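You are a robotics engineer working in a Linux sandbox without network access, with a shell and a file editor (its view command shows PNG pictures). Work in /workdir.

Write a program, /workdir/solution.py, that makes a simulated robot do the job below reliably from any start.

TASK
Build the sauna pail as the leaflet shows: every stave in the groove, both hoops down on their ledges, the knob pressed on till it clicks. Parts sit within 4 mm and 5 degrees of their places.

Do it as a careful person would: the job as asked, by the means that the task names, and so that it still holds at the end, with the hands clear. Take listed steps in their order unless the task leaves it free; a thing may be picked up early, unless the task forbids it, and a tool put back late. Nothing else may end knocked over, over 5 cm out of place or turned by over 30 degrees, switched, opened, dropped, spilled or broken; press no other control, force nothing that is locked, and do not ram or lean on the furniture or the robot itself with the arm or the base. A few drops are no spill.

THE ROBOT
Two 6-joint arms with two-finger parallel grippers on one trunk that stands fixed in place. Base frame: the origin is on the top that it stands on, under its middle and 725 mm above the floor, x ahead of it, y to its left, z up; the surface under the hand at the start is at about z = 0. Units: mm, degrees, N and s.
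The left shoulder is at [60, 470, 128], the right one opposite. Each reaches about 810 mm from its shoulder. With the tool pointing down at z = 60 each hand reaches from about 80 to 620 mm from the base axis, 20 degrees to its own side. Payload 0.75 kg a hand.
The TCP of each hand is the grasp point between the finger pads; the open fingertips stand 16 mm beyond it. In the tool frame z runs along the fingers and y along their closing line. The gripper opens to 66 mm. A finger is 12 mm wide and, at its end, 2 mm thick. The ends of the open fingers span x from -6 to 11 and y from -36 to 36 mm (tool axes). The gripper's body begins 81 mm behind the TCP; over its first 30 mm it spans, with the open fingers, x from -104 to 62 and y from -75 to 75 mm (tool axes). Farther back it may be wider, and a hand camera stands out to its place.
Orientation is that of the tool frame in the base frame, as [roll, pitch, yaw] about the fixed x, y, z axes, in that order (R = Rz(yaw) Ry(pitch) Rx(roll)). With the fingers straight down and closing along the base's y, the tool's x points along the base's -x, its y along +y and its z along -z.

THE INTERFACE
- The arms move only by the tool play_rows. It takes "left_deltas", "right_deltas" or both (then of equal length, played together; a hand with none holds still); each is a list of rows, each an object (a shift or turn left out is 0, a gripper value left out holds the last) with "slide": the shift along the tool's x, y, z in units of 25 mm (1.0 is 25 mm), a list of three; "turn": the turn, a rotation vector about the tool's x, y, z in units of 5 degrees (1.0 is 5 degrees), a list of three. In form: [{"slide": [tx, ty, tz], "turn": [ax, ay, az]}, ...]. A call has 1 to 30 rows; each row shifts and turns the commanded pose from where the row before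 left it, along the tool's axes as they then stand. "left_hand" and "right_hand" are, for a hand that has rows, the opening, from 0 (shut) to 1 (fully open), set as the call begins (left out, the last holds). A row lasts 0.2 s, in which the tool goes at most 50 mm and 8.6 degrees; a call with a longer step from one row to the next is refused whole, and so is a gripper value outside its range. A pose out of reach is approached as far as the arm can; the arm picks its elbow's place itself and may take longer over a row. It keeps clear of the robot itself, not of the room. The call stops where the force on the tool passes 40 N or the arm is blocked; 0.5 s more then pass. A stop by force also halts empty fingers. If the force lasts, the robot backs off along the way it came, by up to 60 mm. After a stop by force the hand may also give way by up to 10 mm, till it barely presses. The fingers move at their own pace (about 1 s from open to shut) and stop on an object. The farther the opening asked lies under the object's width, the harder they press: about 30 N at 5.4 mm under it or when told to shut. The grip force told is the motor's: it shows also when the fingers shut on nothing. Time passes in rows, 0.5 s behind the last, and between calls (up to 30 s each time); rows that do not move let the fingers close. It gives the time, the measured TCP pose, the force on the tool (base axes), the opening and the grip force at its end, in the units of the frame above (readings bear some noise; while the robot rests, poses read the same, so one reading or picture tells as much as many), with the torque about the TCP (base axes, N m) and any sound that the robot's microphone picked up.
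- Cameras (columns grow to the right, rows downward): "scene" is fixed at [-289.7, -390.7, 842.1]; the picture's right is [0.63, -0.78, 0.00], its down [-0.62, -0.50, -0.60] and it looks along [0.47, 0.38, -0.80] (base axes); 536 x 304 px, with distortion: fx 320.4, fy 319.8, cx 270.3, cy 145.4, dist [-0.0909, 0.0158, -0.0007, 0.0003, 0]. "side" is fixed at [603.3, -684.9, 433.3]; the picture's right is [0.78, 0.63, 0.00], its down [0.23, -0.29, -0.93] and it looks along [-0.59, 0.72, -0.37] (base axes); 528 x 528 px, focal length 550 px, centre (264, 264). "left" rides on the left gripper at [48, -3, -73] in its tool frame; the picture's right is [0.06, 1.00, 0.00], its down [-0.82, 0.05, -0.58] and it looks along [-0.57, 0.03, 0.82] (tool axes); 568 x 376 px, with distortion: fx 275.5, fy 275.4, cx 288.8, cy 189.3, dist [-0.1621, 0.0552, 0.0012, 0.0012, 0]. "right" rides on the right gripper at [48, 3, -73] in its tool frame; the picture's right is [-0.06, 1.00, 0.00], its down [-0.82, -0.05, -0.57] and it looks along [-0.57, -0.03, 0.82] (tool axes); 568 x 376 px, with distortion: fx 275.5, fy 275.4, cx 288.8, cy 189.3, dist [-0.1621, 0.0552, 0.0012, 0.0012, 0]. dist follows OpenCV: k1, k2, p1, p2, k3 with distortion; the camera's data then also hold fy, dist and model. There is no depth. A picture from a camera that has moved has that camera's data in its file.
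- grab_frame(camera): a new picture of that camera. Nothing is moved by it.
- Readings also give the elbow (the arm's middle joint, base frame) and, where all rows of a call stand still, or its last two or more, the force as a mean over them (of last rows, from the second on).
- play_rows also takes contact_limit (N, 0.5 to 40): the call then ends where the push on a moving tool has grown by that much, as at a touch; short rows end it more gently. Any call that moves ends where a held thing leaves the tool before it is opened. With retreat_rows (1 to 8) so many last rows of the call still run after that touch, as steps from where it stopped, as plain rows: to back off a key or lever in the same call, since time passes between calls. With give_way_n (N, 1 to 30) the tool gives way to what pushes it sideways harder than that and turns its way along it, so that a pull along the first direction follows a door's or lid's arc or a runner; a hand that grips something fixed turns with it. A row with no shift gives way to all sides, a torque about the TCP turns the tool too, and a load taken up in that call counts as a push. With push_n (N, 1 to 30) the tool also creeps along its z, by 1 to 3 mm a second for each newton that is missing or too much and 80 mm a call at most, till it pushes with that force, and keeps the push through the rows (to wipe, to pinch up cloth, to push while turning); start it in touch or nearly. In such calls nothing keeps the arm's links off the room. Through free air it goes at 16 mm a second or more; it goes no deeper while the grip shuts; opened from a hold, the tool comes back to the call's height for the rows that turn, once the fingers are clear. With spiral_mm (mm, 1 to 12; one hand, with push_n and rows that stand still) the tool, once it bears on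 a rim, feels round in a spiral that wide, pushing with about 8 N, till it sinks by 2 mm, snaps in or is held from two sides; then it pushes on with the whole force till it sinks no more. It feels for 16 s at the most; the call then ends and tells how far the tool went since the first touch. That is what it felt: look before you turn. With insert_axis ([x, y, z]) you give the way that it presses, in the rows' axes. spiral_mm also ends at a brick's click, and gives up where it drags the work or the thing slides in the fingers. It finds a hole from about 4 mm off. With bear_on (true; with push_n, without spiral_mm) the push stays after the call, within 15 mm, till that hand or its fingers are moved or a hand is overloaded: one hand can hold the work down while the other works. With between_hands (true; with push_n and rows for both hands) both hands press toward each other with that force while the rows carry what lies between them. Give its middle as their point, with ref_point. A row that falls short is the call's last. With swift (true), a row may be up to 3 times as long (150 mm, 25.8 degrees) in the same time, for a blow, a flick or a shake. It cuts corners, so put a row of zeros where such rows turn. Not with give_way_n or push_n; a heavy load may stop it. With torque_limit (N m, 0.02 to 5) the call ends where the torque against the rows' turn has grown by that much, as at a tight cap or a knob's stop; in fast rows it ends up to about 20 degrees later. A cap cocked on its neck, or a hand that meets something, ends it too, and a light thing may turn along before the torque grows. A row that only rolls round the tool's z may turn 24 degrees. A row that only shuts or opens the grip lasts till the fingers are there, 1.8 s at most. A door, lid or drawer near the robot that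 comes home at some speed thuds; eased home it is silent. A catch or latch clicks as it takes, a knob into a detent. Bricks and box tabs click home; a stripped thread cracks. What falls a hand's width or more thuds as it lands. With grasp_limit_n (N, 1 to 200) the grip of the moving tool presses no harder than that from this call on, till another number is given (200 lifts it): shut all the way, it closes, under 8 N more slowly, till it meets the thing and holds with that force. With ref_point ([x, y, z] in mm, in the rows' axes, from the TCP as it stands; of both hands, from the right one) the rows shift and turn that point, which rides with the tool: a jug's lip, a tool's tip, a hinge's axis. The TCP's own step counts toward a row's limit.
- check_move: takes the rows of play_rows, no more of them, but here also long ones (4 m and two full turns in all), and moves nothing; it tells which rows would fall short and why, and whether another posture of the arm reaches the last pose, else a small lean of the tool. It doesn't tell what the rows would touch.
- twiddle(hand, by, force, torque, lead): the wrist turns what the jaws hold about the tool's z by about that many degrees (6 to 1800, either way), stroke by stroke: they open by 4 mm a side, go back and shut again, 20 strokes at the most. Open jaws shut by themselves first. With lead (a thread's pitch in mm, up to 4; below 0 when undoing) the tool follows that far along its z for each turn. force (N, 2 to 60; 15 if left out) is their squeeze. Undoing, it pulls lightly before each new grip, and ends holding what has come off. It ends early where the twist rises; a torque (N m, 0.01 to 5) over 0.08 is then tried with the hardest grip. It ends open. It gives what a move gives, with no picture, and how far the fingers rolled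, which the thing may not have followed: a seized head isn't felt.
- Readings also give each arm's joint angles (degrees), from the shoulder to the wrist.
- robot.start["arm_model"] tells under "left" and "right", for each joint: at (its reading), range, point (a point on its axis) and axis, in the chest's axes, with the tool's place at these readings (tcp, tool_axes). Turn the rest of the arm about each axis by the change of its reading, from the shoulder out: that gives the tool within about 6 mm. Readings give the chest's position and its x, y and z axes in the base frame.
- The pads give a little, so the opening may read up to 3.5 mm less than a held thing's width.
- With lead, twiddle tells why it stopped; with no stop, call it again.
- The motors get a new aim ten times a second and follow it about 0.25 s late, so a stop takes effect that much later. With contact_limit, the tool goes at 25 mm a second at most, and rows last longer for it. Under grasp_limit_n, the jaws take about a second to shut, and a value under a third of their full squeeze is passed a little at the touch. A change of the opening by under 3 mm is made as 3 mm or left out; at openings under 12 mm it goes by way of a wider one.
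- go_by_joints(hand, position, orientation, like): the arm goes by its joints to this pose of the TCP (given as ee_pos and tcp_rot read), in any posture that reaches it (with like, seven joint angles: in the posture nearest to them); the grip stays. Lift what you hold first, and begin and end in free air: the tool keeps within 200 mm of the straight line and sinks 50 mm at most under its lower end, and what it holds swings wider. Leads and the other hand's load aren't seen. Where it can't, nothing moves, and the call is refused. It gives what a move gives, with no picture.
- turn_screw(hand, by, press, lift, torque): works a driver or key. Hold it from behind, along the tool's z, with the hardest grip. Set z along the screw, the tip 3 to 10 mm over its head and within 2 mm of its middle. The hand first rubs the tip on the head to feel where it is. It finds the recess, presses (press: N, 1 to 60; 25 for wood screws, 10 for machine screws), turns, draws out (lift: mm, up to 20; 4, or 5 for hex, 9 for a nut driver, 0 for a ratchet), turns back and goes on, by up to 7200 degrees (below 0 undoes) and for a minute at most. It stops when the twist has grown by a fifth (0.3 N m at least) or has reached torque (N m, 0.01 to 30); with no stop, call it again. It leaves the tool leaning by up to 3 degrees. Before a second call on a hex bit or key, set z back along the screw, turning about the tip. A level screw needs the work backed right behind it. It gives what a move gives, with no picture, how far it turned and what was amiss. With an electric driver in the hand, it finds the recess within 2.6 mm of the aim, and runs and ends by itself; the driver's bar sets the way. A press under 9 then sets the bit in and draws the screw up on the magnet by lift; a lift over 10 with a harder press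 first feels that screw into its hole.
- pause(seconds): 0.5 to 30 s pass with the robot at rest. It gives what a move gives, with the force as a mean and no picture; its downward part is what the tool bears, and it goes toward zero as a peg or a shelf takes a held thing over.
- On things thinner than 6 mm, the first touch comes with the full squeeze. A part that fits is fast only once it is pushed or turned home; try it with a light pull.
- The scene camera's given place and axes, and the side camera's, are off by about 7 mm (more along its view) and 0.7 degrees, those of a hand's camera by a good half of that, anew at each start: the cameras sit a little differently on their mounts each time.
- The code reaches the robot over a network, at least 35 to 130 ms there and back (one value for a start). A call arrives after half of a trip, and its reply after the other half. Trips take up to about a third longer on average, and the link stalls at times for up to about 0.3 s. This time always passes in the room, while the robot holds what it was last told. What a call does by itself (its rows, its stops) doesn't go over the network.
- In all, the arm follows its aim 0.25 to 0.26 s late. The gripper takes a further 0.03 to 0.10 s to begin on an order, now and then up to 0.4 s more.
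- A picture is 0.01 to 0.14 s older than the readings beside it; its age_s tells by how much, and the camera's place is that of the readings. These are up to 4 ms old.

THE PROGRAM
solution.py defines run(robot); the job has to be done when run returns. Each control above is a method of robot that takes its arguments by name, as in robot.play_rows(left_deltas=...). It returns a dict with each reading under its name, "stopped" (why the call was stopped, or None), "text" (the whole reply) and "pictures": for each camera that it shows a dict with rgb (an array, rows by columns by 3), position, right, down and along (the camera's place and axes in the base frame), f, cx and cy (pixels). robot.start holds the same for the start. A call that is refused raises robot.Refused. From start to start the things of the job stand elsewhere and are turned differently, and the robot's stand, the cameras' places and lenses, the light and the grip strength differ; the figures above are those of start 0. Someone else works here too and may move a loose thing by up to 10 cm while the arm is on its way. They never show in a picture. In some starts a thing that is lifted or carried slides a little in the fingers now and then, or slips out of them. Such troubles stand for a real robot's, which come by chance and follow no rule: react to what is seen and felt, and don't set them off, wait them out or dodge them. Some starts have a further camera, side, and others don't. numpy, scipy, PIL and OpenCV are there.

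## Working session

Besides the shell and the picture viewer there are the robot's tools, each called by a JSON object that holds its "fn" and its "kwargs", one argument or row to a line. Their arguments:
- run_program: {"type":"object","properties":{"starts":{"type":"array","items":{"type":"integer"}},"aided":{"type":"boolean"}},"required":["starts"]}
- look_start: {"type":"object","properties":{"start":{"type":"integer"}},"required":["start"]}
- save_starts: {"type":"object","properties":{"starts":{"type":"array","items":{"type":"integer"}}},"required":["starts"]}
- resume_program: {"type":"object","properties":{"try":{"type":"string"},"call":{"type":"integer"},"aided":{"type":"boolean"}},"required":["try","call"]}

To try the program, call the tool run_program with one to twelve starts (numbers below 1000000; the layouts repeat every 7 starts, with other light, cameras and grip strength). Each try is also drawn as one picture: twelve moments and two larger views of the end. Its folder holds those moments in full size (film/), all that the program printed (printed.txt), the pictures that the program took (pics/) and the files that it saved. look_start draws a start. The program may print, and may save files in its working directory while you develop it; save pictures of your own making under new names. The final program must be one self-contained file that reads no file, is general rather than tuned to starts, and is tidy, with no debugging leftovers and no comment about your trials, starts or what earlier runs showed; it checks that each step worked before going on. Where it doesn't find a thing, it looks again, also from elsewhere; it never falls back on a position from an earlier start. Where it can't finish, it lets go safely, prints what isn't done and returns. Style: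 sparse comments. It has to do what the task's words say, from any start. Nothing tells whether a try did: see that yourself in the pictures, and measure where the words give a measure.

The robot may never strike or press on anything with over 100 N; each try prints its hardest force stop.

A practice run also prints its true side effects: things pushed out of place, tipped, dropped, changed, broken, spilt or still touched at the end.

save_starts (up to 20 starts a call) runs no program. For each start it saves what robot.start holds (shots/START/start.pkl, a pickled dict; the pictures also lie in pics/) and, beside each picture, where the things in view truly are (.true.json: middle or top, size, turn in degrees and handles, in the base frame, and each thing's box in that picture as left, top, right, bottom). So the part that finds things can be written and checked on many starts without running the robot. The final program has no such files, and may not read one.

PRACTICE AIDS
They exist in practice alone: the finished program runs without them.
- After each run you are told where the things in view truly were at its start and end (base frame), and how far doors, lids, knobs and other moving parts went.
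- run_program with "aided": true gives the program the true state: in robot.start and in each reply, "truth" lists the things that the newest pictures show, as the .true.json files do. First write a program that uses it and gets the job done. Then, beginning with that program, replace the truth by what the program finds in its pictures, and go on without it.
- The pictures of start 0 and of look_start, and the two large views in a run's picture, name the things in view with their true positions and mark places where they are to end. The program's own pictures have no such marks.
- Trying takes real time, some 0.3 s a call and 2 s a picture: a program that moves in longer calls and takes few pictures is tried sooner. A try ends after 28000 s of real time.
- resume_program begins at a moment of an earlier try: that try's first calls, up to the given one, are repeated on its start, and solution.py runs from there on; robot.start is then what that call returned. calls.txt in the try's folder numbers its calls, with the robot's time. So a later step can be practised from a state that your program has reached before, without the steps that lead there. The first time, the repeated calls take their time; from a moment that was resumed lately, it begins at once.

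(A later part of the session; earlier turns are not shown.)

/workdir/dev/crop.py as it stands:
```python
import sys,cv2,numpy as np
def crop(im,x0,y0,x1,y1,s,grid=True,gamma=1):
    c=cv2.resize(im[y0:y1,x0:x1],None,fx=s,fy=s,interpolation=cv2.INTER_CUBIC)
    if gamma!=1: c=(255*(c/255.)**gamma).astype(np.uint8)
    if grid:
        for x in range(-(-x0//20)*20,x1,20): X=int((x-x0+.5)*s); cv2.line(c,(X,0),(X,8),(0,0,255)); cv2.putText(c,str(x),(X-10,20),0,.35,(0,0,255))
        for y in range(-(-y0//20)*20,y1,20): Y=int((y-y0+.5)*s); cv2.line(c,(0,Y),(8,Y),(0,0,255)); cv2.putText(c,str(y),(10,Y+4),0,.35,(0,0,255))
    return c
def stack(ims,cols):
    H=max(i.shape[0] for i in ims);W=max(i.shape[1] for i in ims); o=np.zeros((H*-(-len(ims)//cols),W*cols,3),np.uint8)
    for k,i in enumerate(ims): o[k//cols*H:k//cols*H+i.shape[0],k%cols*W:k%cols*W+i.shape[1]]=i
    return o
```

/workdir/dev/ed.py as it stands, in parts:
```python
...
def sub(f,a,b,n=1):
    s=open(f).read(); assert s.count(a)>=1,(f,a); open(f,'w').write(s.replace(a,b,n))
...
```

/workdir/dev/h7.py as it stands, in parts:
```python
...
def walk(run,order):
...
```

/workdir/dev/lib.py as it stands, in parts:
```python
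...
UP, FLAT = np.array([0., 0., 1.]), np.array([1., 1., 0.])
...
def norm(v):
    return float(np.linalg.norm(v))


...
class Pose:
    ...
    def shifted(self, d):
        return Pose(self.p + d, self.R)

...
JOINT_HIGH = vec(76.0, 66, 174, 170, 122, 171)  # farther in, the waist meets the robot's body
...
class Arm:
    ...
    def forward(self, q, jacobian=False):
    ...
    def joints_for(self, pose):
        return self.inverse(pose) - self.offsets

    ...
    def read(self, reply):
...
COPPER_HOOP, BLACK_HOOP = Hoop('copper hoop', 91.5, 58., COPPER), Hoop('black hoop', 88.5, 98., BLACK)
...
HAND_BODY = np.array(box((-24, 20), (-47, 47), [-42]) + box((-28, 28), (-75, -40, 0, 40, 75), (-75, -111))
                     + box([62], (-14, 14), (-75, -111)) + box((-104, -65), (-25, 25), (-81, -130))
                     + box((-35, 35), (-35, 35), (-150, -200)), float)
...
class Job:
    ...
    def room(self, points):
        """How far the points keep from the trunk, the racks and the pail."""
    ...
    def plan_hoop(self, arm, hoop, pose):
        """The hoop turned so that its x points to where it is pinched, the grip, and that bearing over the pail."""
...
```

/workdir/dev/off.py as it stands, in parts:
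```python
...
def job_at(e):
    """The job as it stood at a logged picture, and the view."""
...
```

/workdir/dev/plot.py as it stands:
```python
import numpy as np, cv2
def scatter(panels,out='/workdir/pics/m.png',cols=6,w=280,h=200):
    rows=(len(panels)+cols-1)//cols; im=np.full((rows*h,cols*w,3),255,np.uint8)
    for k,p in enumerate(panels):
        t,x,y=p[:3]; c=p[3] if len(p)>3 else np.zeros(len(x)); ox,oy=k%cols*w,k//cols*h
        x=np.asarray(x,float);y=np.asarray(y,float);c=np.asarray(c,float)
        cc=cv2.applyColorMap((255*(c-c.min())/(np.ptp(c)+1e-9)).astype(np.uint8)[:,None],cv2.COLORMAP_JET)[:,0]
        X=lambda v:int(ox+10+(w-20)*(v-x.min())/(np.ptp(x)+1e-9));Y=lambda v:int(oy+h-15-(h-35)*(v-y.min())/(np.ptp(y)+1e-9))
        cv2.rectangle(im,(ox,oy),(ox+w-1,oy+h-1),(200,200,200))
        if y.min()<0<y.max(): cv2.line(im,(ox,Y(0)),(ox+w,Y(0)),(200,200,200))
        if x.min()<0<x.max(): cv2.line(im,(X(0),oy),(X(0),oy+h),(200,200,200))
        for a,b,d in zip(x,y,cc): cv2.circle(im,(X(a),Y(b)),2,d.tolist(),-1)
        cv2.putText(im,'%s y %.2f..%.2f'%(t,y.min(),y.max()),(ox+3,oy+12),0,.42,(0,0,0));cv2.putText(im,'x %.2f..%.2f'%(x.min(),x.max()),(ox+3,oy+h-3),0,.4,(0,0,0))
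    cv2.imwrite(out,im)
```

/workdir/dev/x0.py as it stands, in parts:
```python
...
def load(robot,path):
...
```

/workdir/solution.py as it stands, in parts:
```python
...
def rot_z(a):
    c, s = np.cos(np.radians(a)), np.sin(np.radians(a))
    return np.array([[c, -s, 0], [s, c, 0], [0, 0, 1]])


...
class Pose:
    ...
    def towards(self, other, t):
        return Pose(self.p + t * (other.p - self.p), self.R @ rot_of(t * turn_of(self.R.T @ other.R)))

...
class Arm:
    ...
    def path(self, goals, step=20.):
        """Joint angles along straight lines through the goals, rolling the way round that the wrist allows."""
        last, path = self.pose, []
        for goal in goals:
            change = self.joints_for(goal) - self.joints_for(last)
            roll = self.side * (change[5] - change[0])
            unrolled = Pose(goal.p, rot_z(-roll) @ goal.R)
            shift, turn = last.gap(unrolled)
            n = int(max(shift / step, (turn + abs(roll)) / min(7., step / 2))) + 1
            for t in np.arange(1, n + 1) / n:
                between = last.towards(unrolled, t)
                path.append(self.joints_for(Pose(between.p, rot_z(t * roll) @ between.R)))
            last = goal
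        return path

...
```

```bash
cd /workdir; cat dev/src/60_hoops.py dev/src/70_knob.py dev/src/90_run.py
```

```text
    # ------------------------------------------------------------ hoops

    def watch(self, arm, height):
        """Brings a free hand to where its camera overlooks the pail."""
        axes = leaning(90 * arm.side, 33, -90 * arm.side)
        goal = self.vantage(arm, at_height(self.pail, height).p, axes, 290 + (125 - height) / 2, 14)
        arm.line(goal, step=30, rest=2, opening=FULL_OPEN)

    def see_wall(self, view, others=()):
        """The pail's pose from the tops of its staves."""
        fits = []
        for spans in ((), (40,), (110, 12)):
            pose = level(self.pail, RIM_Z)
            for span in spans:
                pose = slid(view, WALL, pose, span, others, turns=(-6, -3, 0, 3, 6))
            fits.append(Fit(view, [WALL], pose, (4, 4, 2, .4, .4, 1.5), others, reaches=(6, 4, 2.5, 1.5)))
            fit = fits[-1]; note('   wall', fit.share, fit.count, fit.pose(vec(0, 0, TOP_Z - RIM_Z)), turn_of(fit.pose.R), '+-', fit.doubt((0, 0, 102)))  #DBG
            if fits[-1].share > .65:
                break
        fit = max(fits, key=lambda fit: fit.share)
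        if fit.share < .45 or fit.count < 35:
            raise Trouble('the pail was not found')
        return fit.pose

    def hoop_on_pail(self, hoop):
        """The hoop's pose if it lies round the staves. Each hand sees how high the side that faces it is."""
        tilts, points = range(-14, 15, 2), []
        moves = combined(z=np.arange(FLOOR_Z + hoop.ledge, TOP_Z + 6, 2.5) - 100, roll=tilts, pitch=tilts)
        for arm in self.arms:
            self.watch(arm, 95)
        for arm in self.arms:
            view = arm.look()
            self.pail = self.see_wall(view)
            guess = standing(*self.pail(vec(0, 0, 100 - RIM_Z)), 0)
            fit = refit(view, hoop, guess, vec(0, 0, 0), moves, (1.5, 1.5, 6, 3, 3, .01), [(WALL, self.pail)])
            note('   on pail', fit.share, fit.count, fit.pose.p - self.pail.p + (0, 0, RIM_Z), 'tilt', fit.pose.R[:2, 2] * 57.3, '+-', fit.doubt())  #DBG
            if fit.share < .45:
                return None
            near = fit.pose(np.array([hoop.radius * heading(a * arm.side) for a in (55, 125)]))
            points += list(near - self.pail(vec(0, 0, TOP_Z - RIM_Z)) + TOP_Z * UP)
        points = np.array(points)
        (dx, dy, z), miss = np.linalg.lstsq(np.c_[points[:, :2], np.ones(4)], points[:, 2], rcond=None)[:2]
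        note('   both', z, np.degrees(dx), np.degrees(dy), miss ** .5)  #DBG
        return Pose((*self.pail.p[:2], z), rot_of(np.degrees(np.arctan([dy, -dx, 0])))) if miss < 25 else None

    def find_hoop(self, arm, hoop):
        hiding = [(BULK, self.pail)]
        expected = vec(self.pail_at_first.p[0] - 135, self.pail_at_first.p[1] + 240 * arm.side, 0)
        spotted = spot_hoop(self.scene(), hoop, expected, 260, hiding)
        note('scene hoop', spotted)  #DBG
        for middle in (spotted, expected, expected + (120, 0, 0), expected + (0, 100 * arm.side, 0)):
            goals = (self.vantage(arm, middle, leaning(0, tilt, 0), 290, 14) for tilt in range(10, 60, 5))
            goal = next((goal for goal in goals if not self.strain(arm, goal)), None)
            if goal:
                arm.line(at_height(goal, 250), goal, step=30, rest=2, opening=FULL_OPEN)
                pose = fit_hoop(arm.look(), hoop, middle, 130, hiding)
                if pose:
                    return pose
        raise Trouble(f'the {hoop.name} was not found')

    def plan_hoop(self, arm, hoop, pose):
        """The hoop turned so that its x points to where it is pinched, the grip, and that bearing over the pail."""
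        options, turned = [], {a: pose @ Pose(R=rot_z(a)) for a in range(-170, 171, 10)}
        for side, tilt in itertools.product((1, -1), range(0, 46, 5)):
            grip = Pose(hoop.pinch + (3 + tilt / 12) * UP, leaning(90 * side, tilt, 90 * side - 180)) @ Pose(-TIP)
            pick = min((self.strain(arm, turned[a] @ grip, turned[a].shifted(70 * UP) @ grip, opening=26)
                        + abs(a) / 10 + turned[a](hoop.pinch)[2], a) for a in turned)
            put = min((self.strain(arm, *(standing(*self.pail.p[:2], z, a * arm.side) @ grip for z in (132, 230)))
                       + abs(a - 90) / 3, a * arm.side) for a in range(60, 131, 10))
            options.append((pick[0] + put[0] + tilt, turned[pick[1]], grip, put[1]))
        best = min(options, key=lambda option: option[0]); note('== hoop', best[0], 180 - slant(best[2]), bearing(best[1].R[:, 0]), best[3])  #DBG
        return min(options, key=lambda option: option[0])[1:]

    def take_hoop(self, arm, hoop, pose, grip):
        arm.line((pose @ grip).shifted(140 * UP), (pose @ grip).shifted(55 * UP), step=25, opening=26, rest=2)
        view = arm.look()
        fit = max((Fit(view, [shape], pose, (3, 1.5, 1, .3, .3, .01), reaches=(12, 7, 4, 2))
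                   for shape in (hoop, hoop.tinted(NOT_GREEN))), key=lambda fit: fit.share)
        note('   near', fit.share, fit.count, fit.total, fit.pose.p - pose.p)  #DBG
        if fit.share < .22:
            raise Trouble(f'the {hoop.name} is not where it was')
        pose = pose.shifted((fit.pose.p - pose.p) * FLAT)
        arm.lower(pose @ grip, TIP, (20, 11, 4, 0), gain=.7)
        note('   tip', arm.pose(TIP))  #DBG
        arm.grasp(hoop, pose.shifted(((arm.pose @ grip.inv()).p - pose.p) * FLAT), 1, 6)
        arm.line(arm.pose.shifted(25 * UP), arm.pose.shifted(45 * UP), step=6, rest=2)
        tilts = HOOP_SLIPS[HOOP_SLIPS[:, 2] == 0]
        fit = refit(arm.look(), hoop, arm.held, hoop.pinch + 10 * UP, tilts, (.3, 1, .7, 2, 2, .3))
        note('   lifted', fit.share, fit.count, (arm.held.inv() @ fit.pose)(hoop.pinch)[2], turn_of(arm.held.R.T @ fit.pose.R))  #DBG
        if fit.share > .6:
            arm.load.pose = arm.pose.inv() @ fit.pose

    def set_hoop(self, arm, hoop, towards):
        eye = self.other(arm)

        def tool(z, far, tilt, wide=0.):
            """With the hoop shifted away from the hand, tilted down that way, and held wide of the handle."""
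            place = self.pail(vec(wide, 0, z - RIM_Z)) - far * heading(towards)
            return arm.holding_at(Pose(place, rot_z(towards) @ rot_y(-tilt)))

        def see_hoop():
            """From the other hand, whose view is tied to this one's by the pail, and its depth by the pinch."""
            view = eye.look()
            view.pose = self.pail @ seen_from_aside.inv() @ view.pose
            fit = refit(view, hoop, arm.held, hoop.pinch + 10 * UP, HOOP_SLIPS, (2, 2, 3, 2, 2, 1), [(WALL, self.pail)])
            sight, across = fit.pose.p - view.pose.p, arm.pose.R[:, 1]
            nearer = (arm.pose(TIP) - fit.pose(hoop.pinch + 10 * UP)) @ across / (sight @ across)
            pose = fit.pose.shifted(nearer * sight)
            note('   hoop', fit.share, fit.count, rot_z(-towards) @ (pose.p - self.pail(vec(0, 0, TOP_Z - RIM_Z))), 'tilt', turn_of(rot_z(-towards) @ pose.R), 'slid', (pose.p - fit.pose.p) @ unit(sight), 'moved', (arm.held.inv() @ pose)(hoop.pinch) - hoop.pinch)  #DBG
            if fit.share > .45:
                arm.load.pose = arm.pose.inv() @ pose

        start = arm.held
        arm.line(*map(arm.holding_at, (at_height(start, 90), standing(170, 270 * arm.side, 228, 30 * arm.side))),
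                 tool(228, -35, 0), step=20, rest=2)
        self.pail = self.see_wall(arm.look(), [(hoop, arm.held)])
        arm.line(tool(228, 0, 0, 15), tool(185, 0, 0, 15), step=15, rest=2)
        self.watch(eye, 125)
        seen_from_aside = self.see_wall(eye.look(), [(hoop, arm.held)])
        see_hoop()
        pull = max(0., 3.4 - (hoop.radius - HOOP_WALL - STAVE_STEPS[-1][2]))
        arm.line(tool(162, 2, 4, 5), step=10)
        for extra in (0, 0, 1.5, -1):
            arm.line(tool(149, 2.5, 4, 1), step=6, rest=2)
            see_hoop()
            middle = arm.load.pose.p
            arm.lower(tool(135, 2.5, 4), middle, (6, 3, 0))
            arm.line(tool(134.5, -pull - extra, 4), step=2, rest=2)
            goal = tool(130.5, -pull - extra, 2.5)
            arm.line(goal, step=3, rest=2)
            left = self.pail.inv()(goal(TIP))[2] + RIM_Z - TOP_Z  # till the inner fingertip is level with the staves
            arm.inch(goal, TIP, -np.clip(left + .5, 1, 7) * UP, .7)
            see_hoop()
            edge = self.pail.inv()(arm.held(np.array([hoop.radius * heading(a) for a in range(-90, 91, 15)])))[:, 2]
            note('   edge', edge + RIM_Z - TOP_Z, 'tip', self.pail.inv()(arm.pose(TIP))[2] + RIM_Z - TOP_Z)  #DBG
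            if edge.max() + RIM_Z < TOP_Z - .8:
                break
            arm.line(tool(136, 0, 4), step=4)
        arm.grip(14)
        arm.line(arm.pose.shifted(90 * UP))

    def ease_hoop(self, hoop, pose):
        """Levels a hoop that hangs askew: draws its high side outward and down."""
        high = bearing(-pose.R[:, 2])
        pose = Pose(pose.p, pose.R @ rot_z(-bearing(pose.R[:, 0])))
        options = []
        for arm, a, side, tilt in itertools.product(self.arms, range(-50, 51, 10), (1, -1), range(0, 41, 5)):
            top = pose(rot_z(high + a) @ hoop.pinch + HOOP_HEIGHT * UP)
            tool = Pose(top, rot_z(high + a) @ leaning(90 * side, tilt, 90 * side - 180)) @ Pose(-TIP)
            handle = abs(wrap(high + a - bearing(self.pail.R[:, 0]))) < 32
            cost = self.strain(arm, tool, tool.shifted(40 * UP)) + abs(a) + tilt / 2 + 500 * handle
            options.append((cost, arm, tool, high + a))
        _, arm, tool, towards = min(options, key=lambda option: option[0])
        note('== ease', arm.name, high, towards, tool(TIP))  #DBG
        self.park(self.other(arm))
        arm.line(arm.within_reach(at_height(tool, 250), arm.shoulder), opening=20, rest=2)
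        before, self.pail = self.pail, self.see_wall(arm.look(), [(hoop, pose)])
        tool = tool.shifted(self.pail.p - before.p)
        arm.line(at_height(tool, max(tool.p[2], TOP_Z) + 40))
        if tool(TIP)[2] > TOP_Z + 14:
            arm.lower(tool, TIP, (6, -3, -10))
            arm.grip(0)
            edge = self.pail((TOP_Z - RIM_Z + HOOP_HEIGHT - 10) * UP) + (hoop.pinch[0] + 2.5) * heading(towards)
            for height in (1, -8):
                arm.line(Pose(edge + height * UP, tool.R) @ Pose(-TIP), step=3)
            arm.grip(14)
        else:
            arm.grip(0)
            arm.lower(tool.shifted(3 * heading(towards)), TIP, (max(TOP_Z - tool(TIP)[2], 0) + 8, 8, 4))
            arm.press(tool(TIP)[2] + 4 - (FLOOR_Z + hoop.ledge + HOOP_HEIGHT), 8, drift=.3 * heading(towards))
            arm.line(arm.pose.shifted(8 * heading(towards) + 3 * UP), step=4)
        arm.line(at_height(arm.pose, TOP_Z + 70))
        self.park(arm)

    def move_hoop(self, arm, hoop):
        pose = self.hoop_on_pail(hoop) if hoop in self.carried else None
        if not pose:
            self.let_go()
            pose, grip, towards = self.plan_hoop(arm, hoop, self.find_hoop(arm, hoop))
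            self.take_hoop(arm, hoop, pose, grip)
            self.carried.add(hoop)
            self.set_hoop(arm, hoop, towards)
            pose = self.hoop_on_pail(hoop)
        for _ in range(4):
            if not pose:
                raise Trouble(f'the {hoop.name} is not seen on the pail')
            if pose.p[2] < FLOOR_Z + hoop.ledge + 4 and slant(pose) < 3.5:
                return self.let_go()
            save(self, 'askew', pose=pose)  #DBG
            self.ease_hoop(hoop, pose)
            pose = self.hoop_on_pail(hoop)
        raise Trouble(f'the {hoop.name} does not go down on its ledge')

    # ------------------------------------------------------------ knob

    def plan_knob(self, middle):
        """The arm and the tool's pose to take the knob with, and whether that is more than a fingertip pinch."""
        options = []
        for arm, towards, tilt, (height, along) in itertools.product(
                self.arms, range(-90, 91, 5), range(28, 72), ((14, 7), (19, 12), (22, 15))):
            tool = Pose((*middle[:2], height), leaning(towards, tilt, towards - 180)) @ Pose((-3, 0, -along))
            if arm.slack(tool) > 0 and tool(HAND_BODY)[:, 2].min() > 2:
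                cost = self.strain(arm, tool, tool.shifted(40 * UP), tool @ Pose((0, 0, -30)), opening=50)
                options.append((cost + tilt + 8 * along, arm, tool, along < 10))
        if not options:
            raise Trouble('the knob is out of reach')
        cost, arm, tool, firm = min(options, key=lambda option: option[0]); note('== knob', cost, arm.name, bearing(-tool.R[:, 2]), 180 - slant(tool), arm.slack(tool), tool(HAND_BODY)[:, 2].min(), firm)  #DBG
        return min(options, key=lambda option: option[0])[1:]

    def find_knob(self):
        hiding = [(BULK, self.pail)]
        expected = self.pail_at_first.p + (-170, -100, 0)
        spotted, _ = spot_knob(self.scene(), expected, 260, hiding)
        note('scene knob', spotted)  #DBG
        for middle in (spotted, expected, expected + (50, -130, 0), expected + (170, -90, 0), expected + (0, 220, 0)):
            middle = middle * FLAT
            arm = self.left if middle[1] > 0 else self.right
            goals = (self.vantage(arm, middle, leaning(towards * arm.side, tilt, towards * arm.side - 180), 210, 14)
                     for tilt in range(10, 60, 3) for towards in (35, 60, 90))
            goal = next((goal for goal in goals if not self.strain(arm, goal)), None)
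            if goal:
                self.park(self.other(arm))
                arm.line(arm.within_reach(at_height(arm.pose, 250), goal.p), at_height(goal, 250), goal,
                         step=30, rest=2, opening=50)
                fit = fit_knob(arm.look(), middle, 110, hiding)
                if fit:
                    return arm, level(fit.pose, 0)
        raise Trouble('the knob was not found')

    def take_knob(self):
        finder, pose = self.find_knob()
        arm, tool, firm = self.plan_knob(pose.p)
        grip, near = pose.inv() @ tool, (tool @ Pose((0, 0, -15))).shifted(30 * UP)
        if arm is not finder:
            self.park(finder)
            arm.line(at_height(near, 250), step=30, opening=50)
        arm.line(near, step=15, rest=2)
        fit = Fit(arm.look(), [KNOB], pose, (3, 3, 1.5, .3, .3, .01), reaches=(12, 7, 3, 2))
        note('   near', fit.share, fit.count, fit.pose.p - pose.p, '+-', fit.doubt())  #DBG
        if fit.share < .5:
            raise Trouble('the knob is not where it was')
        pose = level(fit.pose, fit.pose.p[2])
        arm.lower(pose @ grip, vec(3, 0, 7), (20, 13, 6, 0))
        arm.grasp(KNOB, pose, 22, 36)
        if not firm:
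            arm.line(arm.pose.shifted(-55 * unit(tool.R[:, 2] * FLAT) + UP), step=5, rest=2)
            arm.grip(50)
            arm.line(arm.pose.shifted(40 * UP), step=8)
            raise Trouble('the knob had to be drawn nearer first')
        arm.load.pose = arm.load.pose.shifted(-arm.load.pose(vec(0, 0, 14)) * (0, 1, 0))
        arm.line(arm.pose.shifted(40 * UP), step=8)
        return arm

    def set_knob(self, arm):
        peg = nominal = level(self.pail, RIM_Z) @ slot(0) @ Pose((PEG_X, 0, PEG_Z))

        def tool(height, aside=(0, 0, 0)):
            yaw = 125 * arm.side - bearing(peg.R[:, 0]) - bearing(-arm.load.pose.R[2])
            return arm.holding_at(peg @ Pose(height * UP + aside, rot_z(yaw)))

        def seen():
            view = arm.look()
            knob = refit(view, KNOB, arm.held, vec(0, 0, 14), KNOB_SLIPS, (1, 1, 1.5, 1.5, 1.5, .01))
            note('   knob', knob.share, knob.count, (arm.held.inv() @ knob.pose).p, turn_of(arm.held.R.T @ knob.pose.R), '+-', knob.doubt())  #DBG
            if knob.share > .5:
                arm.load.pose = arm.pose.inv() @ knob.pose
            top = refit(view, PEG, nominal, vec(0, 0, 0), PEG_SHIFTS, (3, 3, .7, .4, .4, 1.2), [(KNOB, arm.held)])
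            note('   peg', top.share, top.count, (nominal.inv() @ top.pose).p, '+-', top.doubt(), 'rel', top.pose.inv()(arm.held.p))  #DBG
            if top.share < .35:
                raise Trouble('the peg is not seen')
            return top.pose

        arm.line(arm.pose.shifted(vec(40, 60 * arm.side, 190)), tool(45), tool(24), step=20, rest=2)
        peg, arm.clicked = seen(), False
        for along, across in ((0, 0), (0, 0), (1.8, 0), (-1.8, 0), (0, 1.5), (0, -1.5), (3.5, 0), (-3.5, 0)):
            arm.line(tool(16), step=6, rest=2)
            peg = seen()
            aside = rot_z(bearing(peg.inv()(arm.pose(arm.mount.p)))) @ vec(along, across, 0)
            arm.lower(tool(0, aside), arm.load.pose.p, (9, 6, 3))
            arm.inch(tool(3, aside), arm.load.pose.p, -5 * UP)
            arm.inch(tool(-2, aside), arm.load.pose.p, -4 * UP, .2)
            depth = -peg.inv()(arm.held.p)[2]
            note('   depth', depth)  #DBG
            if depth > 3.5:
                break
            arm.line(tool(4), step=4)
        else:
            raise Trouble('the knob does not go on the peg')
        arm.inch(arm.pose, TIP, -max(10 - depth, 1) * UP)
        arm.grip(50)
        self.knob = peg.shifted((NECK_Z - PEG_Z + 1) * UP)
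        arm.line(arm.pose.shifted(45 * UP), step=10, rest=2)

    def press_knob(self, arm):
        axes = leaning(125 * arm.side, 28, 125 * arm.side - 180)
        tool = Pose(self.knob(KNOB_HEIGHT * UP), axes) @ Pose(-TIP)
        arm.line(arm.within_reach(at_height(arm.pose, max(arm.pose.p[2], 260)), tool.p), tool.shifted(25 * UP),
                 rest=2, opening=50)
        fit = Fit(arm.look(), [KNOB], self.knob, (2, 2, 1.5, .5, .5, .01), reaches=(10, 6, 3, 1.5))
        note('   on peg', fit.share, fit.count, fit.pose.p - self.knob.p)  #DBG
        if fit.share < .45:
            self.knob = None
            raise Trouble('the knob is not seen on the peg')
        tool = tool.shifted(fit.pose.p - self.knob.p)
        arm.grip(0)
        arm.lower(tool, TIP, (10, 6, 2.5))
        arm.press(10, 33, step=4)
        arm.line(tool.shifted(4 * UP), step=4)
        arm.line(tool.shifted(35 * UP), step=10)
        if not arm.clicked:
            raise Trouble('the knob did not click')

    def move_knob(self):
        if not self.knob:
            self.watch(self.right, 95)
            self.pail = self.see_wall(self.right.look())
            self.presser = self.take_knob()
            self.set_knob(self.presser)
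            save(self, 'peg', knob=self.knob)  #DBG
        if not self.presser.clicked:
            self.press_knob(self.presser)

    # ------------------------------------------------------------ the whole job

    def get_ready(self):
        self.attempt(self.calibrate)
        for arm in self.arms:
            self.attempt(self.find_rack, arm)
            self.park(arm)
        self.attempt(self.move_pail)

    def steps(self):
        left, right = self.arms
        return [('finding the bottom', self.get_ready),
                ('the handle stave', lambda: self.stave(left, 0)),
                ('the left staves', lambda: self.staves(left, (1, 2, 3, 4, 5))),
                ('the right staves', lambda: self.staves(right, (6, 7, 11, 10, 8, 9))),
                ('the copper hoop', lambda: self.attempt(self.move_hoop, left, COPPER_HOOP)),
                ('the black hoop', lambda: self.attempt(self.move_hoop, right, BLACK_HOOP)),
                ('the knob', lambda: self.attempt(self.move_knob))]


def run(robot):
    job = Job(robot)
    steps = job.steps()
    try:
        while steps:
            steps[0][1]()
            save(job, 'step%d' % (8 - len(steps)))  #DBG
            steps.pop(0)
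        print('The pail is built.')
    except (Trouble, robot.Refused, ValueError) as trouble:
        print(f'Stopped, as {trouble}. Not done: {", ".join(name for name, _ in steps)}.')
        note('STOPPED', trouble)  #DBG
    try:
        job.let_go()
    except (Trouble, robot.Refused) as trouble:
        print(f'The hands may not be clear, as {trouble}.')
```

```bash
cd /workdir; cat runs/048_start105/printed.txt; grep -n '!!\|==\|saved\|Trouble' runs/048_start105/notes.txt | cut -c1-240
```

```text
Trying again, as the right arm was stopped on its way.
The pail is built.
53:saved step1 call 65
54:== slot 0 left side 1 tilt 10 slack 14.82 [-55.  30.   0.]
80:saved step2 call 92
81:== slot 1 left side 1 tilt 12 slack 13.55 [ 45. -30.   0.]
108:saved 1 call 118
109:== slot 2 left side 1 tilt 10 slack 8.69 [ -5. -30.   0.]
136:saved 2 call 144
137:== slot 3 left side 1 tilt 10 slack 2.53 [-55. -30.   0.]
164:saved 3 call 172
165:== slot 4 left side -1 tilt 10 slack 5.62 [-5. 30.  0.]
192:saved 4 call 198
193:== slot 5 left side -1 tilt 20 slack 2.05 [45. 30.  0.]
220:saved 5 call 224
221:saved step3 call 226
222:== slot 6 right side 1 tilt 24 slack 2.11 [45. 30.  0.]
249:saved 6 call 253
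250:== slot 7 right side 1 tilt 10 slack 4.40 [ 45. -30.   0.]
277:saved 7 call 279
278:== slot 11 right side -1 tilt 12 slack 12.56 [-55.  30.   0.]
305:saved 11 call 305
306:== slot 10 right side -1 tilt 10 slack 12.86 [-5. 30.  0.]
333:saved 10 call 331
334:== slot 8 right side 1 tilt 10 slack 10.82 [ -5. -30.   0.]
361:saved 8 call 357
362:== slot 9 right side 1 tilt 10 slack 14.27 [-55. -30.   0.]
390:saved 9 call 383
391:saved step4 call 386
396:== hoop 2.00 0.00 20.00 90
427:saved step5 call 424
432:== hoop 24.00 20.00 -40.00 -90
433:   !! path beyond limits [  71.25  -33.05  115.54   -4.34   72.18 -160.5 ] [ 88.57 -14.05 138.76  18.12  93.87  63.88]
434:   !! right ["right hand out of reach, approached as far as the arm can: row 19 (row 19: the arm would meet the robot's body; short by 1.0 mm and 4.0 degrees)"]
440:== hoop 24.00 20.00 -40.00 -90
441:   !! path beyond limits [  71.06  -33.12  115.8    -3.84   72.17 -160.46] [ 88.17 -14.03 138.75  18.18  94.13  63.5 ]
472:saved step6 call 473
479:== knob 108 right -25.00 52.00 2.09 17.99 True
498:saved peg call 499
515:saved step7 call 517
```

```bash
cd /workdir; sed -n 427,446p runs/048_start105/notes.txt | cut -c1-240; grep -c 'path beyond' runs/048_start*/notes.txt; grep -h -B1 'path beyond' runs/048_start*/notes.txt | cut -c1-200
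```

```text
saved step5 call 424
   scene 989
scene hoop [  31.98 -254.12    9.  ]
   pic 993 right call 427
   hoop black hoop 1.00 171 [  15.44 -248.85   -5.95]
== hoop 24.00 20.00 -40.00 -90
   !! path beyond limits [  71.25  -33.05  115.54   -4.34   72.18 -160.5 ] [ 88.57 -14.05 138.76  18.12  93.87  63.88]
   !! right ["right hand out of reach, approached as far as the arm can: row 19 (row 19: the arm would meet the robot's body; short by 1.0 mm and 4.0 degrees)"]
   TROUBLE the right arm was stopped on its way
   scene 1004
scene hoop [  31.98 -254.12    9.  ]
   pic 1008 right call 434
   hoop black hoop 1.00 171 [  15.3  -248.73   -6.27]
== hoop 24.00 20.00 -40.00 -90
   !! path beyond limits [  71.06  -33.12  115.8    -3.84   72.17 -160.46] [ 88.17 -14.03 138.75  18.18  94.13  63.5 ]
   pic 1015 right call 437
   near 0.76 56 74 [-0.41  1.07  0.46]
     inch [-0. -0. -9.] -> [ 1.22  1.18 -0.07] [ 1.49 -0.64  0.16]
     inch [-0. -0. -7.] -> [ 0.89 -1.29 -0.11] [ 1.52 -0.69  0.28]
     inch [-0. -0. -4.] -> [ 0.63 -0.29  0.86] [ 1.45 -0.62  0.13]
runs/048_start104/notes.txt:2
runs/048_start105/notes.txt:2
runs/048_start112/notes.txt:1
runs/048_start113/notes.txt:0
runs/048_start114/notes.txt:0
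runs/048_start115/notes.txt:0
runs/048_start116/notes.txt:0
runs/048_start117/notes.txt:0
runs/048_start118/notes.txt:2
runs/048_start119/notes.txt:1
runs/048_start120/notes.txt:0
runs/048_start125/notes.txt:1
   in hand 0.75 156 [ 0.7   0.09 -0.04] [-1.72 -0.21  0.46] +- [0.11 0.4  0.13]
   !! path beyond limits [ 74.74  -2.99  75.22 -23.47  65.25 -30.91] [77.04  8.34 89.14 12.93 80.28 63.63]
--
== hoop 21.20 15.00 -9.45 80
   !! path beyond limits [ 72.56 -28.37 115.8   -1.38  42.04 -32.39] [ 83.88 -19.26 143.51  20.45  91.85  66.38]
--
== hoop 24.00 20.00 -40.00 -90
   !! path beyond limits [  71.25  -33.05  115.54   -4.34   72.18 -160.5 ] [ 88.57 -14.05 138.76  18.12  93.87  63.88]
--
== hoop 24.00 20.00 -40.00 -90
   !! path beyond limits [  71.06  -33.12  115.8    -3.84   72.17 -160.46] [ 88.17 -14.03 138.75  18.18  94.13  63.5 ]
--
== hoop 24.00 20.00 -40.00 -90
   !! path beyond limits [  71.57  -33.63  116.88   -4.4    72.09 -160.64] [ 89.19 -14.12 138.75  18.17  93.61  63.83]
--
   in hand 0.85 161 [ 0.07 -0.71  1.15] [-0.54  0.14  0.3 ] +- [0.1  0.43 0.13]
   !! path beyond limits [ 75.71  -3.3   74.83 -25.51  63.92 -30.03] [77.56  8.88 89.93 12.77 79.65 64.69]
--
== hoop 24.00 20.00 40.00 90
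   !! path beyond limits [  71.76  -31.32  113.21   -2.66   71.85 -161.62] [ 91.14 -12.39 137.19  25.23  95.76  64.91]
--
== hoop 24.00 20.00 -40.00 -90
   !! path beyond limits [  71.52  -33.46  115.27   -4.43   72.15 -160.57] [ 88.96 -14.14 138.73  18.11  94.83  64.33]
--
== hoop 24.00 20.00 40.00 90
   !! path beyond limits [  70.59  -30.13  111.65   -1.87   71.98 -161.67] [ 86.44 -12.33 137.21  20.77  93.72  62.78]
```

```bash
cd /workdir; cat dev/off.py; cat dev/ed.py; cat dev/b.sh
```

```text
import sys,pickle; sys.path.insert(0,'/workdir/dev')
from lib import *
import lib
from crop import stack
from plot import scatter
class Fake:
    def __init__(s,n): s.start=pickle.load(open('/workdir/shots/%d/start.pkl'%n,'rb'))
    def grab_frame(s,camera): return {'pictures':{camera:s.next}}
def flush(): print('\n'.join(NOTES)); NOTES.clear()
def draw(view,fits=(),pts=(),s=2,box=None,gamma=1,text=None):
    im=cv2.resize(view.rgb,None,fx=s,fy=s,interpolation=cv2.INTER_CUBIC).clip(0,255); im=(255*(im/255)**gamma).astype(np.uint8)[...,::-1].copy()
    dot=lambda u,c:cv2.circle(im,tuple(((u+.5)*s-.5).round().astype(int).tolist()),1,c,-1)
    for f in fits:
        for o in f.outlines:
            if o.view.rgb is not view.rgb: continue
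            for u,m,w in zip(view.project(f.pose(o.points)),o.misses(f.pose),o.weight): dot(u,(255,0,0) if w<.15 else (0,255,0) if abs(m)<.8 else (0,0,255))
    for P in pts:
        for u in view.project(P):
            if view.inside(u,-1): dot(u,(255,0,255))
    if box is not None: im=im[int(box[1]*s):int(box[3]*s),int(box[0]*s):int(box[2]*s)].copy()
    if text: cv2.putText(im,text,(3,12),0,.45,(0,255,255))
    return im
def show(ims,cols): cv2.imwrite('/workdir/pics/m.png',stack(ims,cols))
def view_of(e):
    v=View(e['pic'])
    if 'pose' in e:
        v.pose=Pose(*e['pose']); v.tool=v.pose@Pose(*e['mount']).inv(); v.q=e['q']
        v.fingers=[(FINGERS[s],v.tool@Pose((0,s*e['width']/2,0))) for s in (1,-1)]
    return v
exec(open('/workdir/dev/x0.py').read())
def things(T): return T['things'] if isinstance(T,dict) else T
def job_at(e):
    """The job as it stood at a logged picture, and the view."""
    J=Job(Fake(0)); d=e['job']; P=lambda p:p and Pose(*p); sh=lambda n:HANDLE if n=='h' else STAVE
    J.pail,J.pail_at_first,J.knob=P(d['pail']),P(d['first']),P(d['knob']); J.placed={k:(sh(n),P(p)) for k,(n,p) in d['placed'].items()}
    for a in J.arms:
        if a.name in d['racks']: J.racks[a]=P(d['racks'][a.name])
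        J.racked[a]=[(sh(n),P(p)) for n,p in d['racked'][a.name]]; a.q=a.inverse(P(d['tool'][a.name]))
        h=d['held'][a.name]
        if h: a.load=Load(BY_NAME[h[0]],a.pose.inv()@P(h[1]),None,0)
    return J,getattr(J,e['h']),view_of(e)
def notes_of(run,pattern):
    import re,glob
    for r in sorted(glob.glob('/workdir/runs/%s*'%run)):
        L=pickle.load(open(r+'/log.pkl','rb')); k=None
        for l in open(r+'/notes.txt').read().split('\n'):
            if l.startswith('=='): k=l.split()[2] if 'slot' in l else l.split()[1]
            if l.startswith('   pic'): n=int(l.split()[1])
            if re.search(pattern,l): yield r.split('start')[1],k,n,L,re.sub(r'\s+',' ',l)
def file_view(run,n,state):
    """A picture of a final-build run, with the calibration of a saved state."""
    import glob,json
    f=glob.glob('/workdir/runs/%s/pics/%s_*.png'%(run,n))[0]; pic=json.load(open(f[:-3]+'json')); pic['rgb']=cv2.imread(f)[...,::-1]
    R=Fake(0); J=load(R,'/workdir/runs/'+state); arm=getattr(J,f.split('_')[-1][:-4]); v=View(pic)
    v.q=arm.q=arm.inverse(v.pose@arm.stated_mount.inv()); v.pose=arm.pose@arm.mount
    return J,arm,v
import os; os.chdir('/workdir/dev/src')
def sub(f,a,b,n=1):
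    s=open(f).read(); assert s.count(a)>=1,(f,a); open(f,'w').write(s.replace(a,b,n))
def between(f,a,b,new):
    s=open(f).read(); i=s.index(a); j=s.index(b,i) if b else len(s); open(f,'w').write(s[:i]+new+s[j:])
H,A,V,S,F,C,O,K,R='00_head.py 10_arm.py 20_view.py 30_shapes.py 40_find.py 50_cell.py 60_hoops.py 70_knob.py 90_run.py'.split()
#!/bin/sh
cd /workdir; python3 dev/build.py dev/x0.py "$@"
```

```bash
cd /workdir/dev; cat > /tmp/a.py <<'E'
from off import *
import re
for run in ('048_start105','048_start104','048_start118','048_start125','048_start112'):
    L=pickle.load(open('/workdir/runs/%s/log.pkl'%run,'rb')); N=open('/workdir/runs/%s/notes.txt'%run).read().split('\n')
    for i,l in enumerate(N):
        if 'path beyond' in l and N[i-1].startswith('== hoop'):
            n=int(N[i-3].split()[1]); J,arm,v=job_at(L[n]); arm.offsets=L[n]['off']; arm.q=L[n]['q']
            hoop=BLACK_HOOP if 'black' in N[i-2] else COPPER_HOOP
            p=[float(x) for x in re.findall(r'-?\d+\.?\d*',N[i-2].split('[')[1])]
            pose,grip,tw=J.plan_hoop(arm,hoop,Pose(p))
            goal=(pose@grip).shifted(140*UP)
            path=np.array(arm.path([goal],25))
            q0,q1=arm.q,arm.joints_for(goal)
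            print(run,arm.name,'from',arm.pose.p,q0,'to',goal.p,q1)
            for name,P in (('clamped',np.minimum(path,JOINT_HIGH+.5)),('joint',np.array([q0+t*(q1-q0) for t in np.linspace(0,1,len(path))]))):
                T=[arm.forward(q+arm.offsets) for q in P]
                print('  ',name,'trunk',np.array([np.linalg.norm(t(HAND_BODY)[:,:2],axis=1).min() for t in T[::3]]).round(),'z',np.array([t.p[2] for t in T[::3]]).round(), 'room',min(J.room(t(HAND_BODY)) for t in T).round())
                print('     x',np.array([t.p[0] for t in T[::3]]).round(),'y',np.array([t.p[1] for t in T[::3]]).round())
E
python3 /tmp/a.py 2>&1 | head -60 || true; PYTHONPATH=/workdir/dev python3 /tmp/a.py
```

```text
Traceback (most recent call last):
  File "/tmp/a.py", line 1, in <module>
    from off import *
ModuleNotFoundError: No module named 'off'Traceback (most recent call last):
  File "/tmp/a.py", line 1, in <module>
    from off import *
  File "/workdir/dev/off.py", line 2, in <module>
    from lib import *
  File "/workdir/dev/lib.py", line 6, in <module>
    import cv2
ModuleNotFoundError: No module named 'cv2'
```

```bash
cd /workdir/dev; echo $PYTHONPATH; cp /tmp/a.py n1.py; python3 n1.py
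```

```text
048_start105 right from [  64.13 -243.45  210.19] [ 69.97 -21.03 118.38  19.88  90.05  68.07] to [  84.02 -302.93  154.78] [  73.9   -21.58  128.43    4.56   89.87 -158.03]
   clamped trunk [181. 181. 178. 186. 198. 187. 187. 197. 202. 229. 224. 230. 223. 216.] z [209. 205. 200. 196. 192. 188. 184. 180. 176. 171. 167. 163. 159. 155.] room 109.0
     x [ 65.  66.  79.  94. 106. 113. 114. 109.  98.  84.  80.  81.  83.  84.] y [-245. -249. -255. -261. -268. -274. -279. -282. -284. -286. -290. -294. -298. -303.]
   joint trunk [182. 190. 188. 192. 183. 171. 173. 174. 180. 200. 208. 213. 215. 216.] z [210. 205. 200. 196. 191. 186. 182. 178. 174. 170. 166. 162. 158. 155.] room 101.0
     x [64. 65. 67. 68. 69. 71. 72. 74. 75. 77. 79. 80. 82. 84.] y [-243. -248. -252. -257. -261. -266. -270. -275. -279. -284. -289. -293. -298. -303.]
048_start105 right from [  63.37 -247.19  214.43] [ 69.8  -22.45 118.62  19.89  90.34  67.75] to [  83.88 -302.81  154.46] [  73.94  -21.54  128.47    4.57   89.79 -158.  ]
   clamped trunk [185. 184. 181. 189. 198. 188. 188. 197. 203. 229. 225. 230. 223. 216.] z [213. 208. 204. 199. 195. 190. 186. 181. 177. 172. 168. 163. 159. 154.] room 114.0
     x [ 64.  65.  77.  92. 104. 111. 112. 107.  97.  84.  79.  81.  82.  84.] y [-249. -253. -257. -263. -270. -276. -280. -283. -285. -287. -290. -294. -299. -303.]
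   joint trunk [187. 194. 191. 195. 185. 173. 175. 176. 182. 202. 209. 213. 215. 216.] z [214. 209. 204. 199. 194. 189. 184. 179. 175. 171. 166. 162. 158. 154.] room 105.0
     x [63. 65. 66. 67. 69. 70. 72. 73. 75. 77. 78. 80. 82. 84.] y [-247. -251. -255. -259. -263. -268. -272. -276. -281. -285. -289. -294. -298. -303.]Traceback (most recent call last):
  File "/workdir/dev/n1.py", line 7, in <module>
    n=int(N[i-3].split()[1]); J,arm,v=job_at(L[n]); arm.offsets=L[n]['off']; arm.q=L[n]['q']
ValueError: invalid literal for int() with base 10: 'copper'
```

```bash
cd /workdir/dev; cp -r src src_048; python3 - <<'E'
from ed import *
sub(A,'''            for t in np.arange(1, n + 1) / n:
                between = last.towards(unrolled, t)
                path.append(self.joints_for(Pose(between.p, rot_z(t * roll) @ between.R)))
            last = goal
''','''            leg = []
            for t in np.arange(1, n + 1) / n:
                between = last.towards(unrolled, t)
                leg.append(self.joints_for(Pose(between.p, rot_z(t * roll) @ between.R)))
            if max(q[0] for q in leg) > JOINT_HIGH[0] + 3:  # too near the body: turn the joints evenly instead
                leg = list(np.linspace(self.joints_for(last), leg[-1], n + 1)[1:])
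            path += leg
            last = goal
''')
E
cd /workdir; python3 dev/build.py final; awk 'length>120' solution.py; grep -n 'note(\|save(\|LOG\|pickle\|DBG\|truth' solution.py; wc -l solution.py; python3 -B -c "import solution"; python3 - <<'E'
import ast
t=ast.parse(open('/workdir/solution.py').read())
src=open('/workdir/solution.py').read()
for f in ast.walk(t):
    if isinstance(f,ast.FunctionDef):
        st={n.id for n in ast.walk(f) if isinstance(n,ast.Name) and isinstance(n.ctx,ast.Store)}
        ld={n.id for n in ast.walk(f) if isinstance(n,ast.Name) and isinstance(n.ctx,ast.Load)}
        ar={a.arg for a in f.args.args}
        u=(st|ar)-ld-{'_','self'}
        if u: print(f.name,u)
import re
names=[n.name for n in ast.walk(t) if isinstance(n,(ast.FunctionDef,ast.ClassDef))]+[x.id for n in t.body if isinstance(n,ast.Assign) for x in ast.walk(n) if isinstance(x,ast.Name) and isinstance(x.ctx,ast.Store)]
print([n for n in set(names) if len(re.findall(r'\b'+n+r'\b',src))<2])
E
```

```text
1589 solution.py
['__matmul__', '__call__']
```

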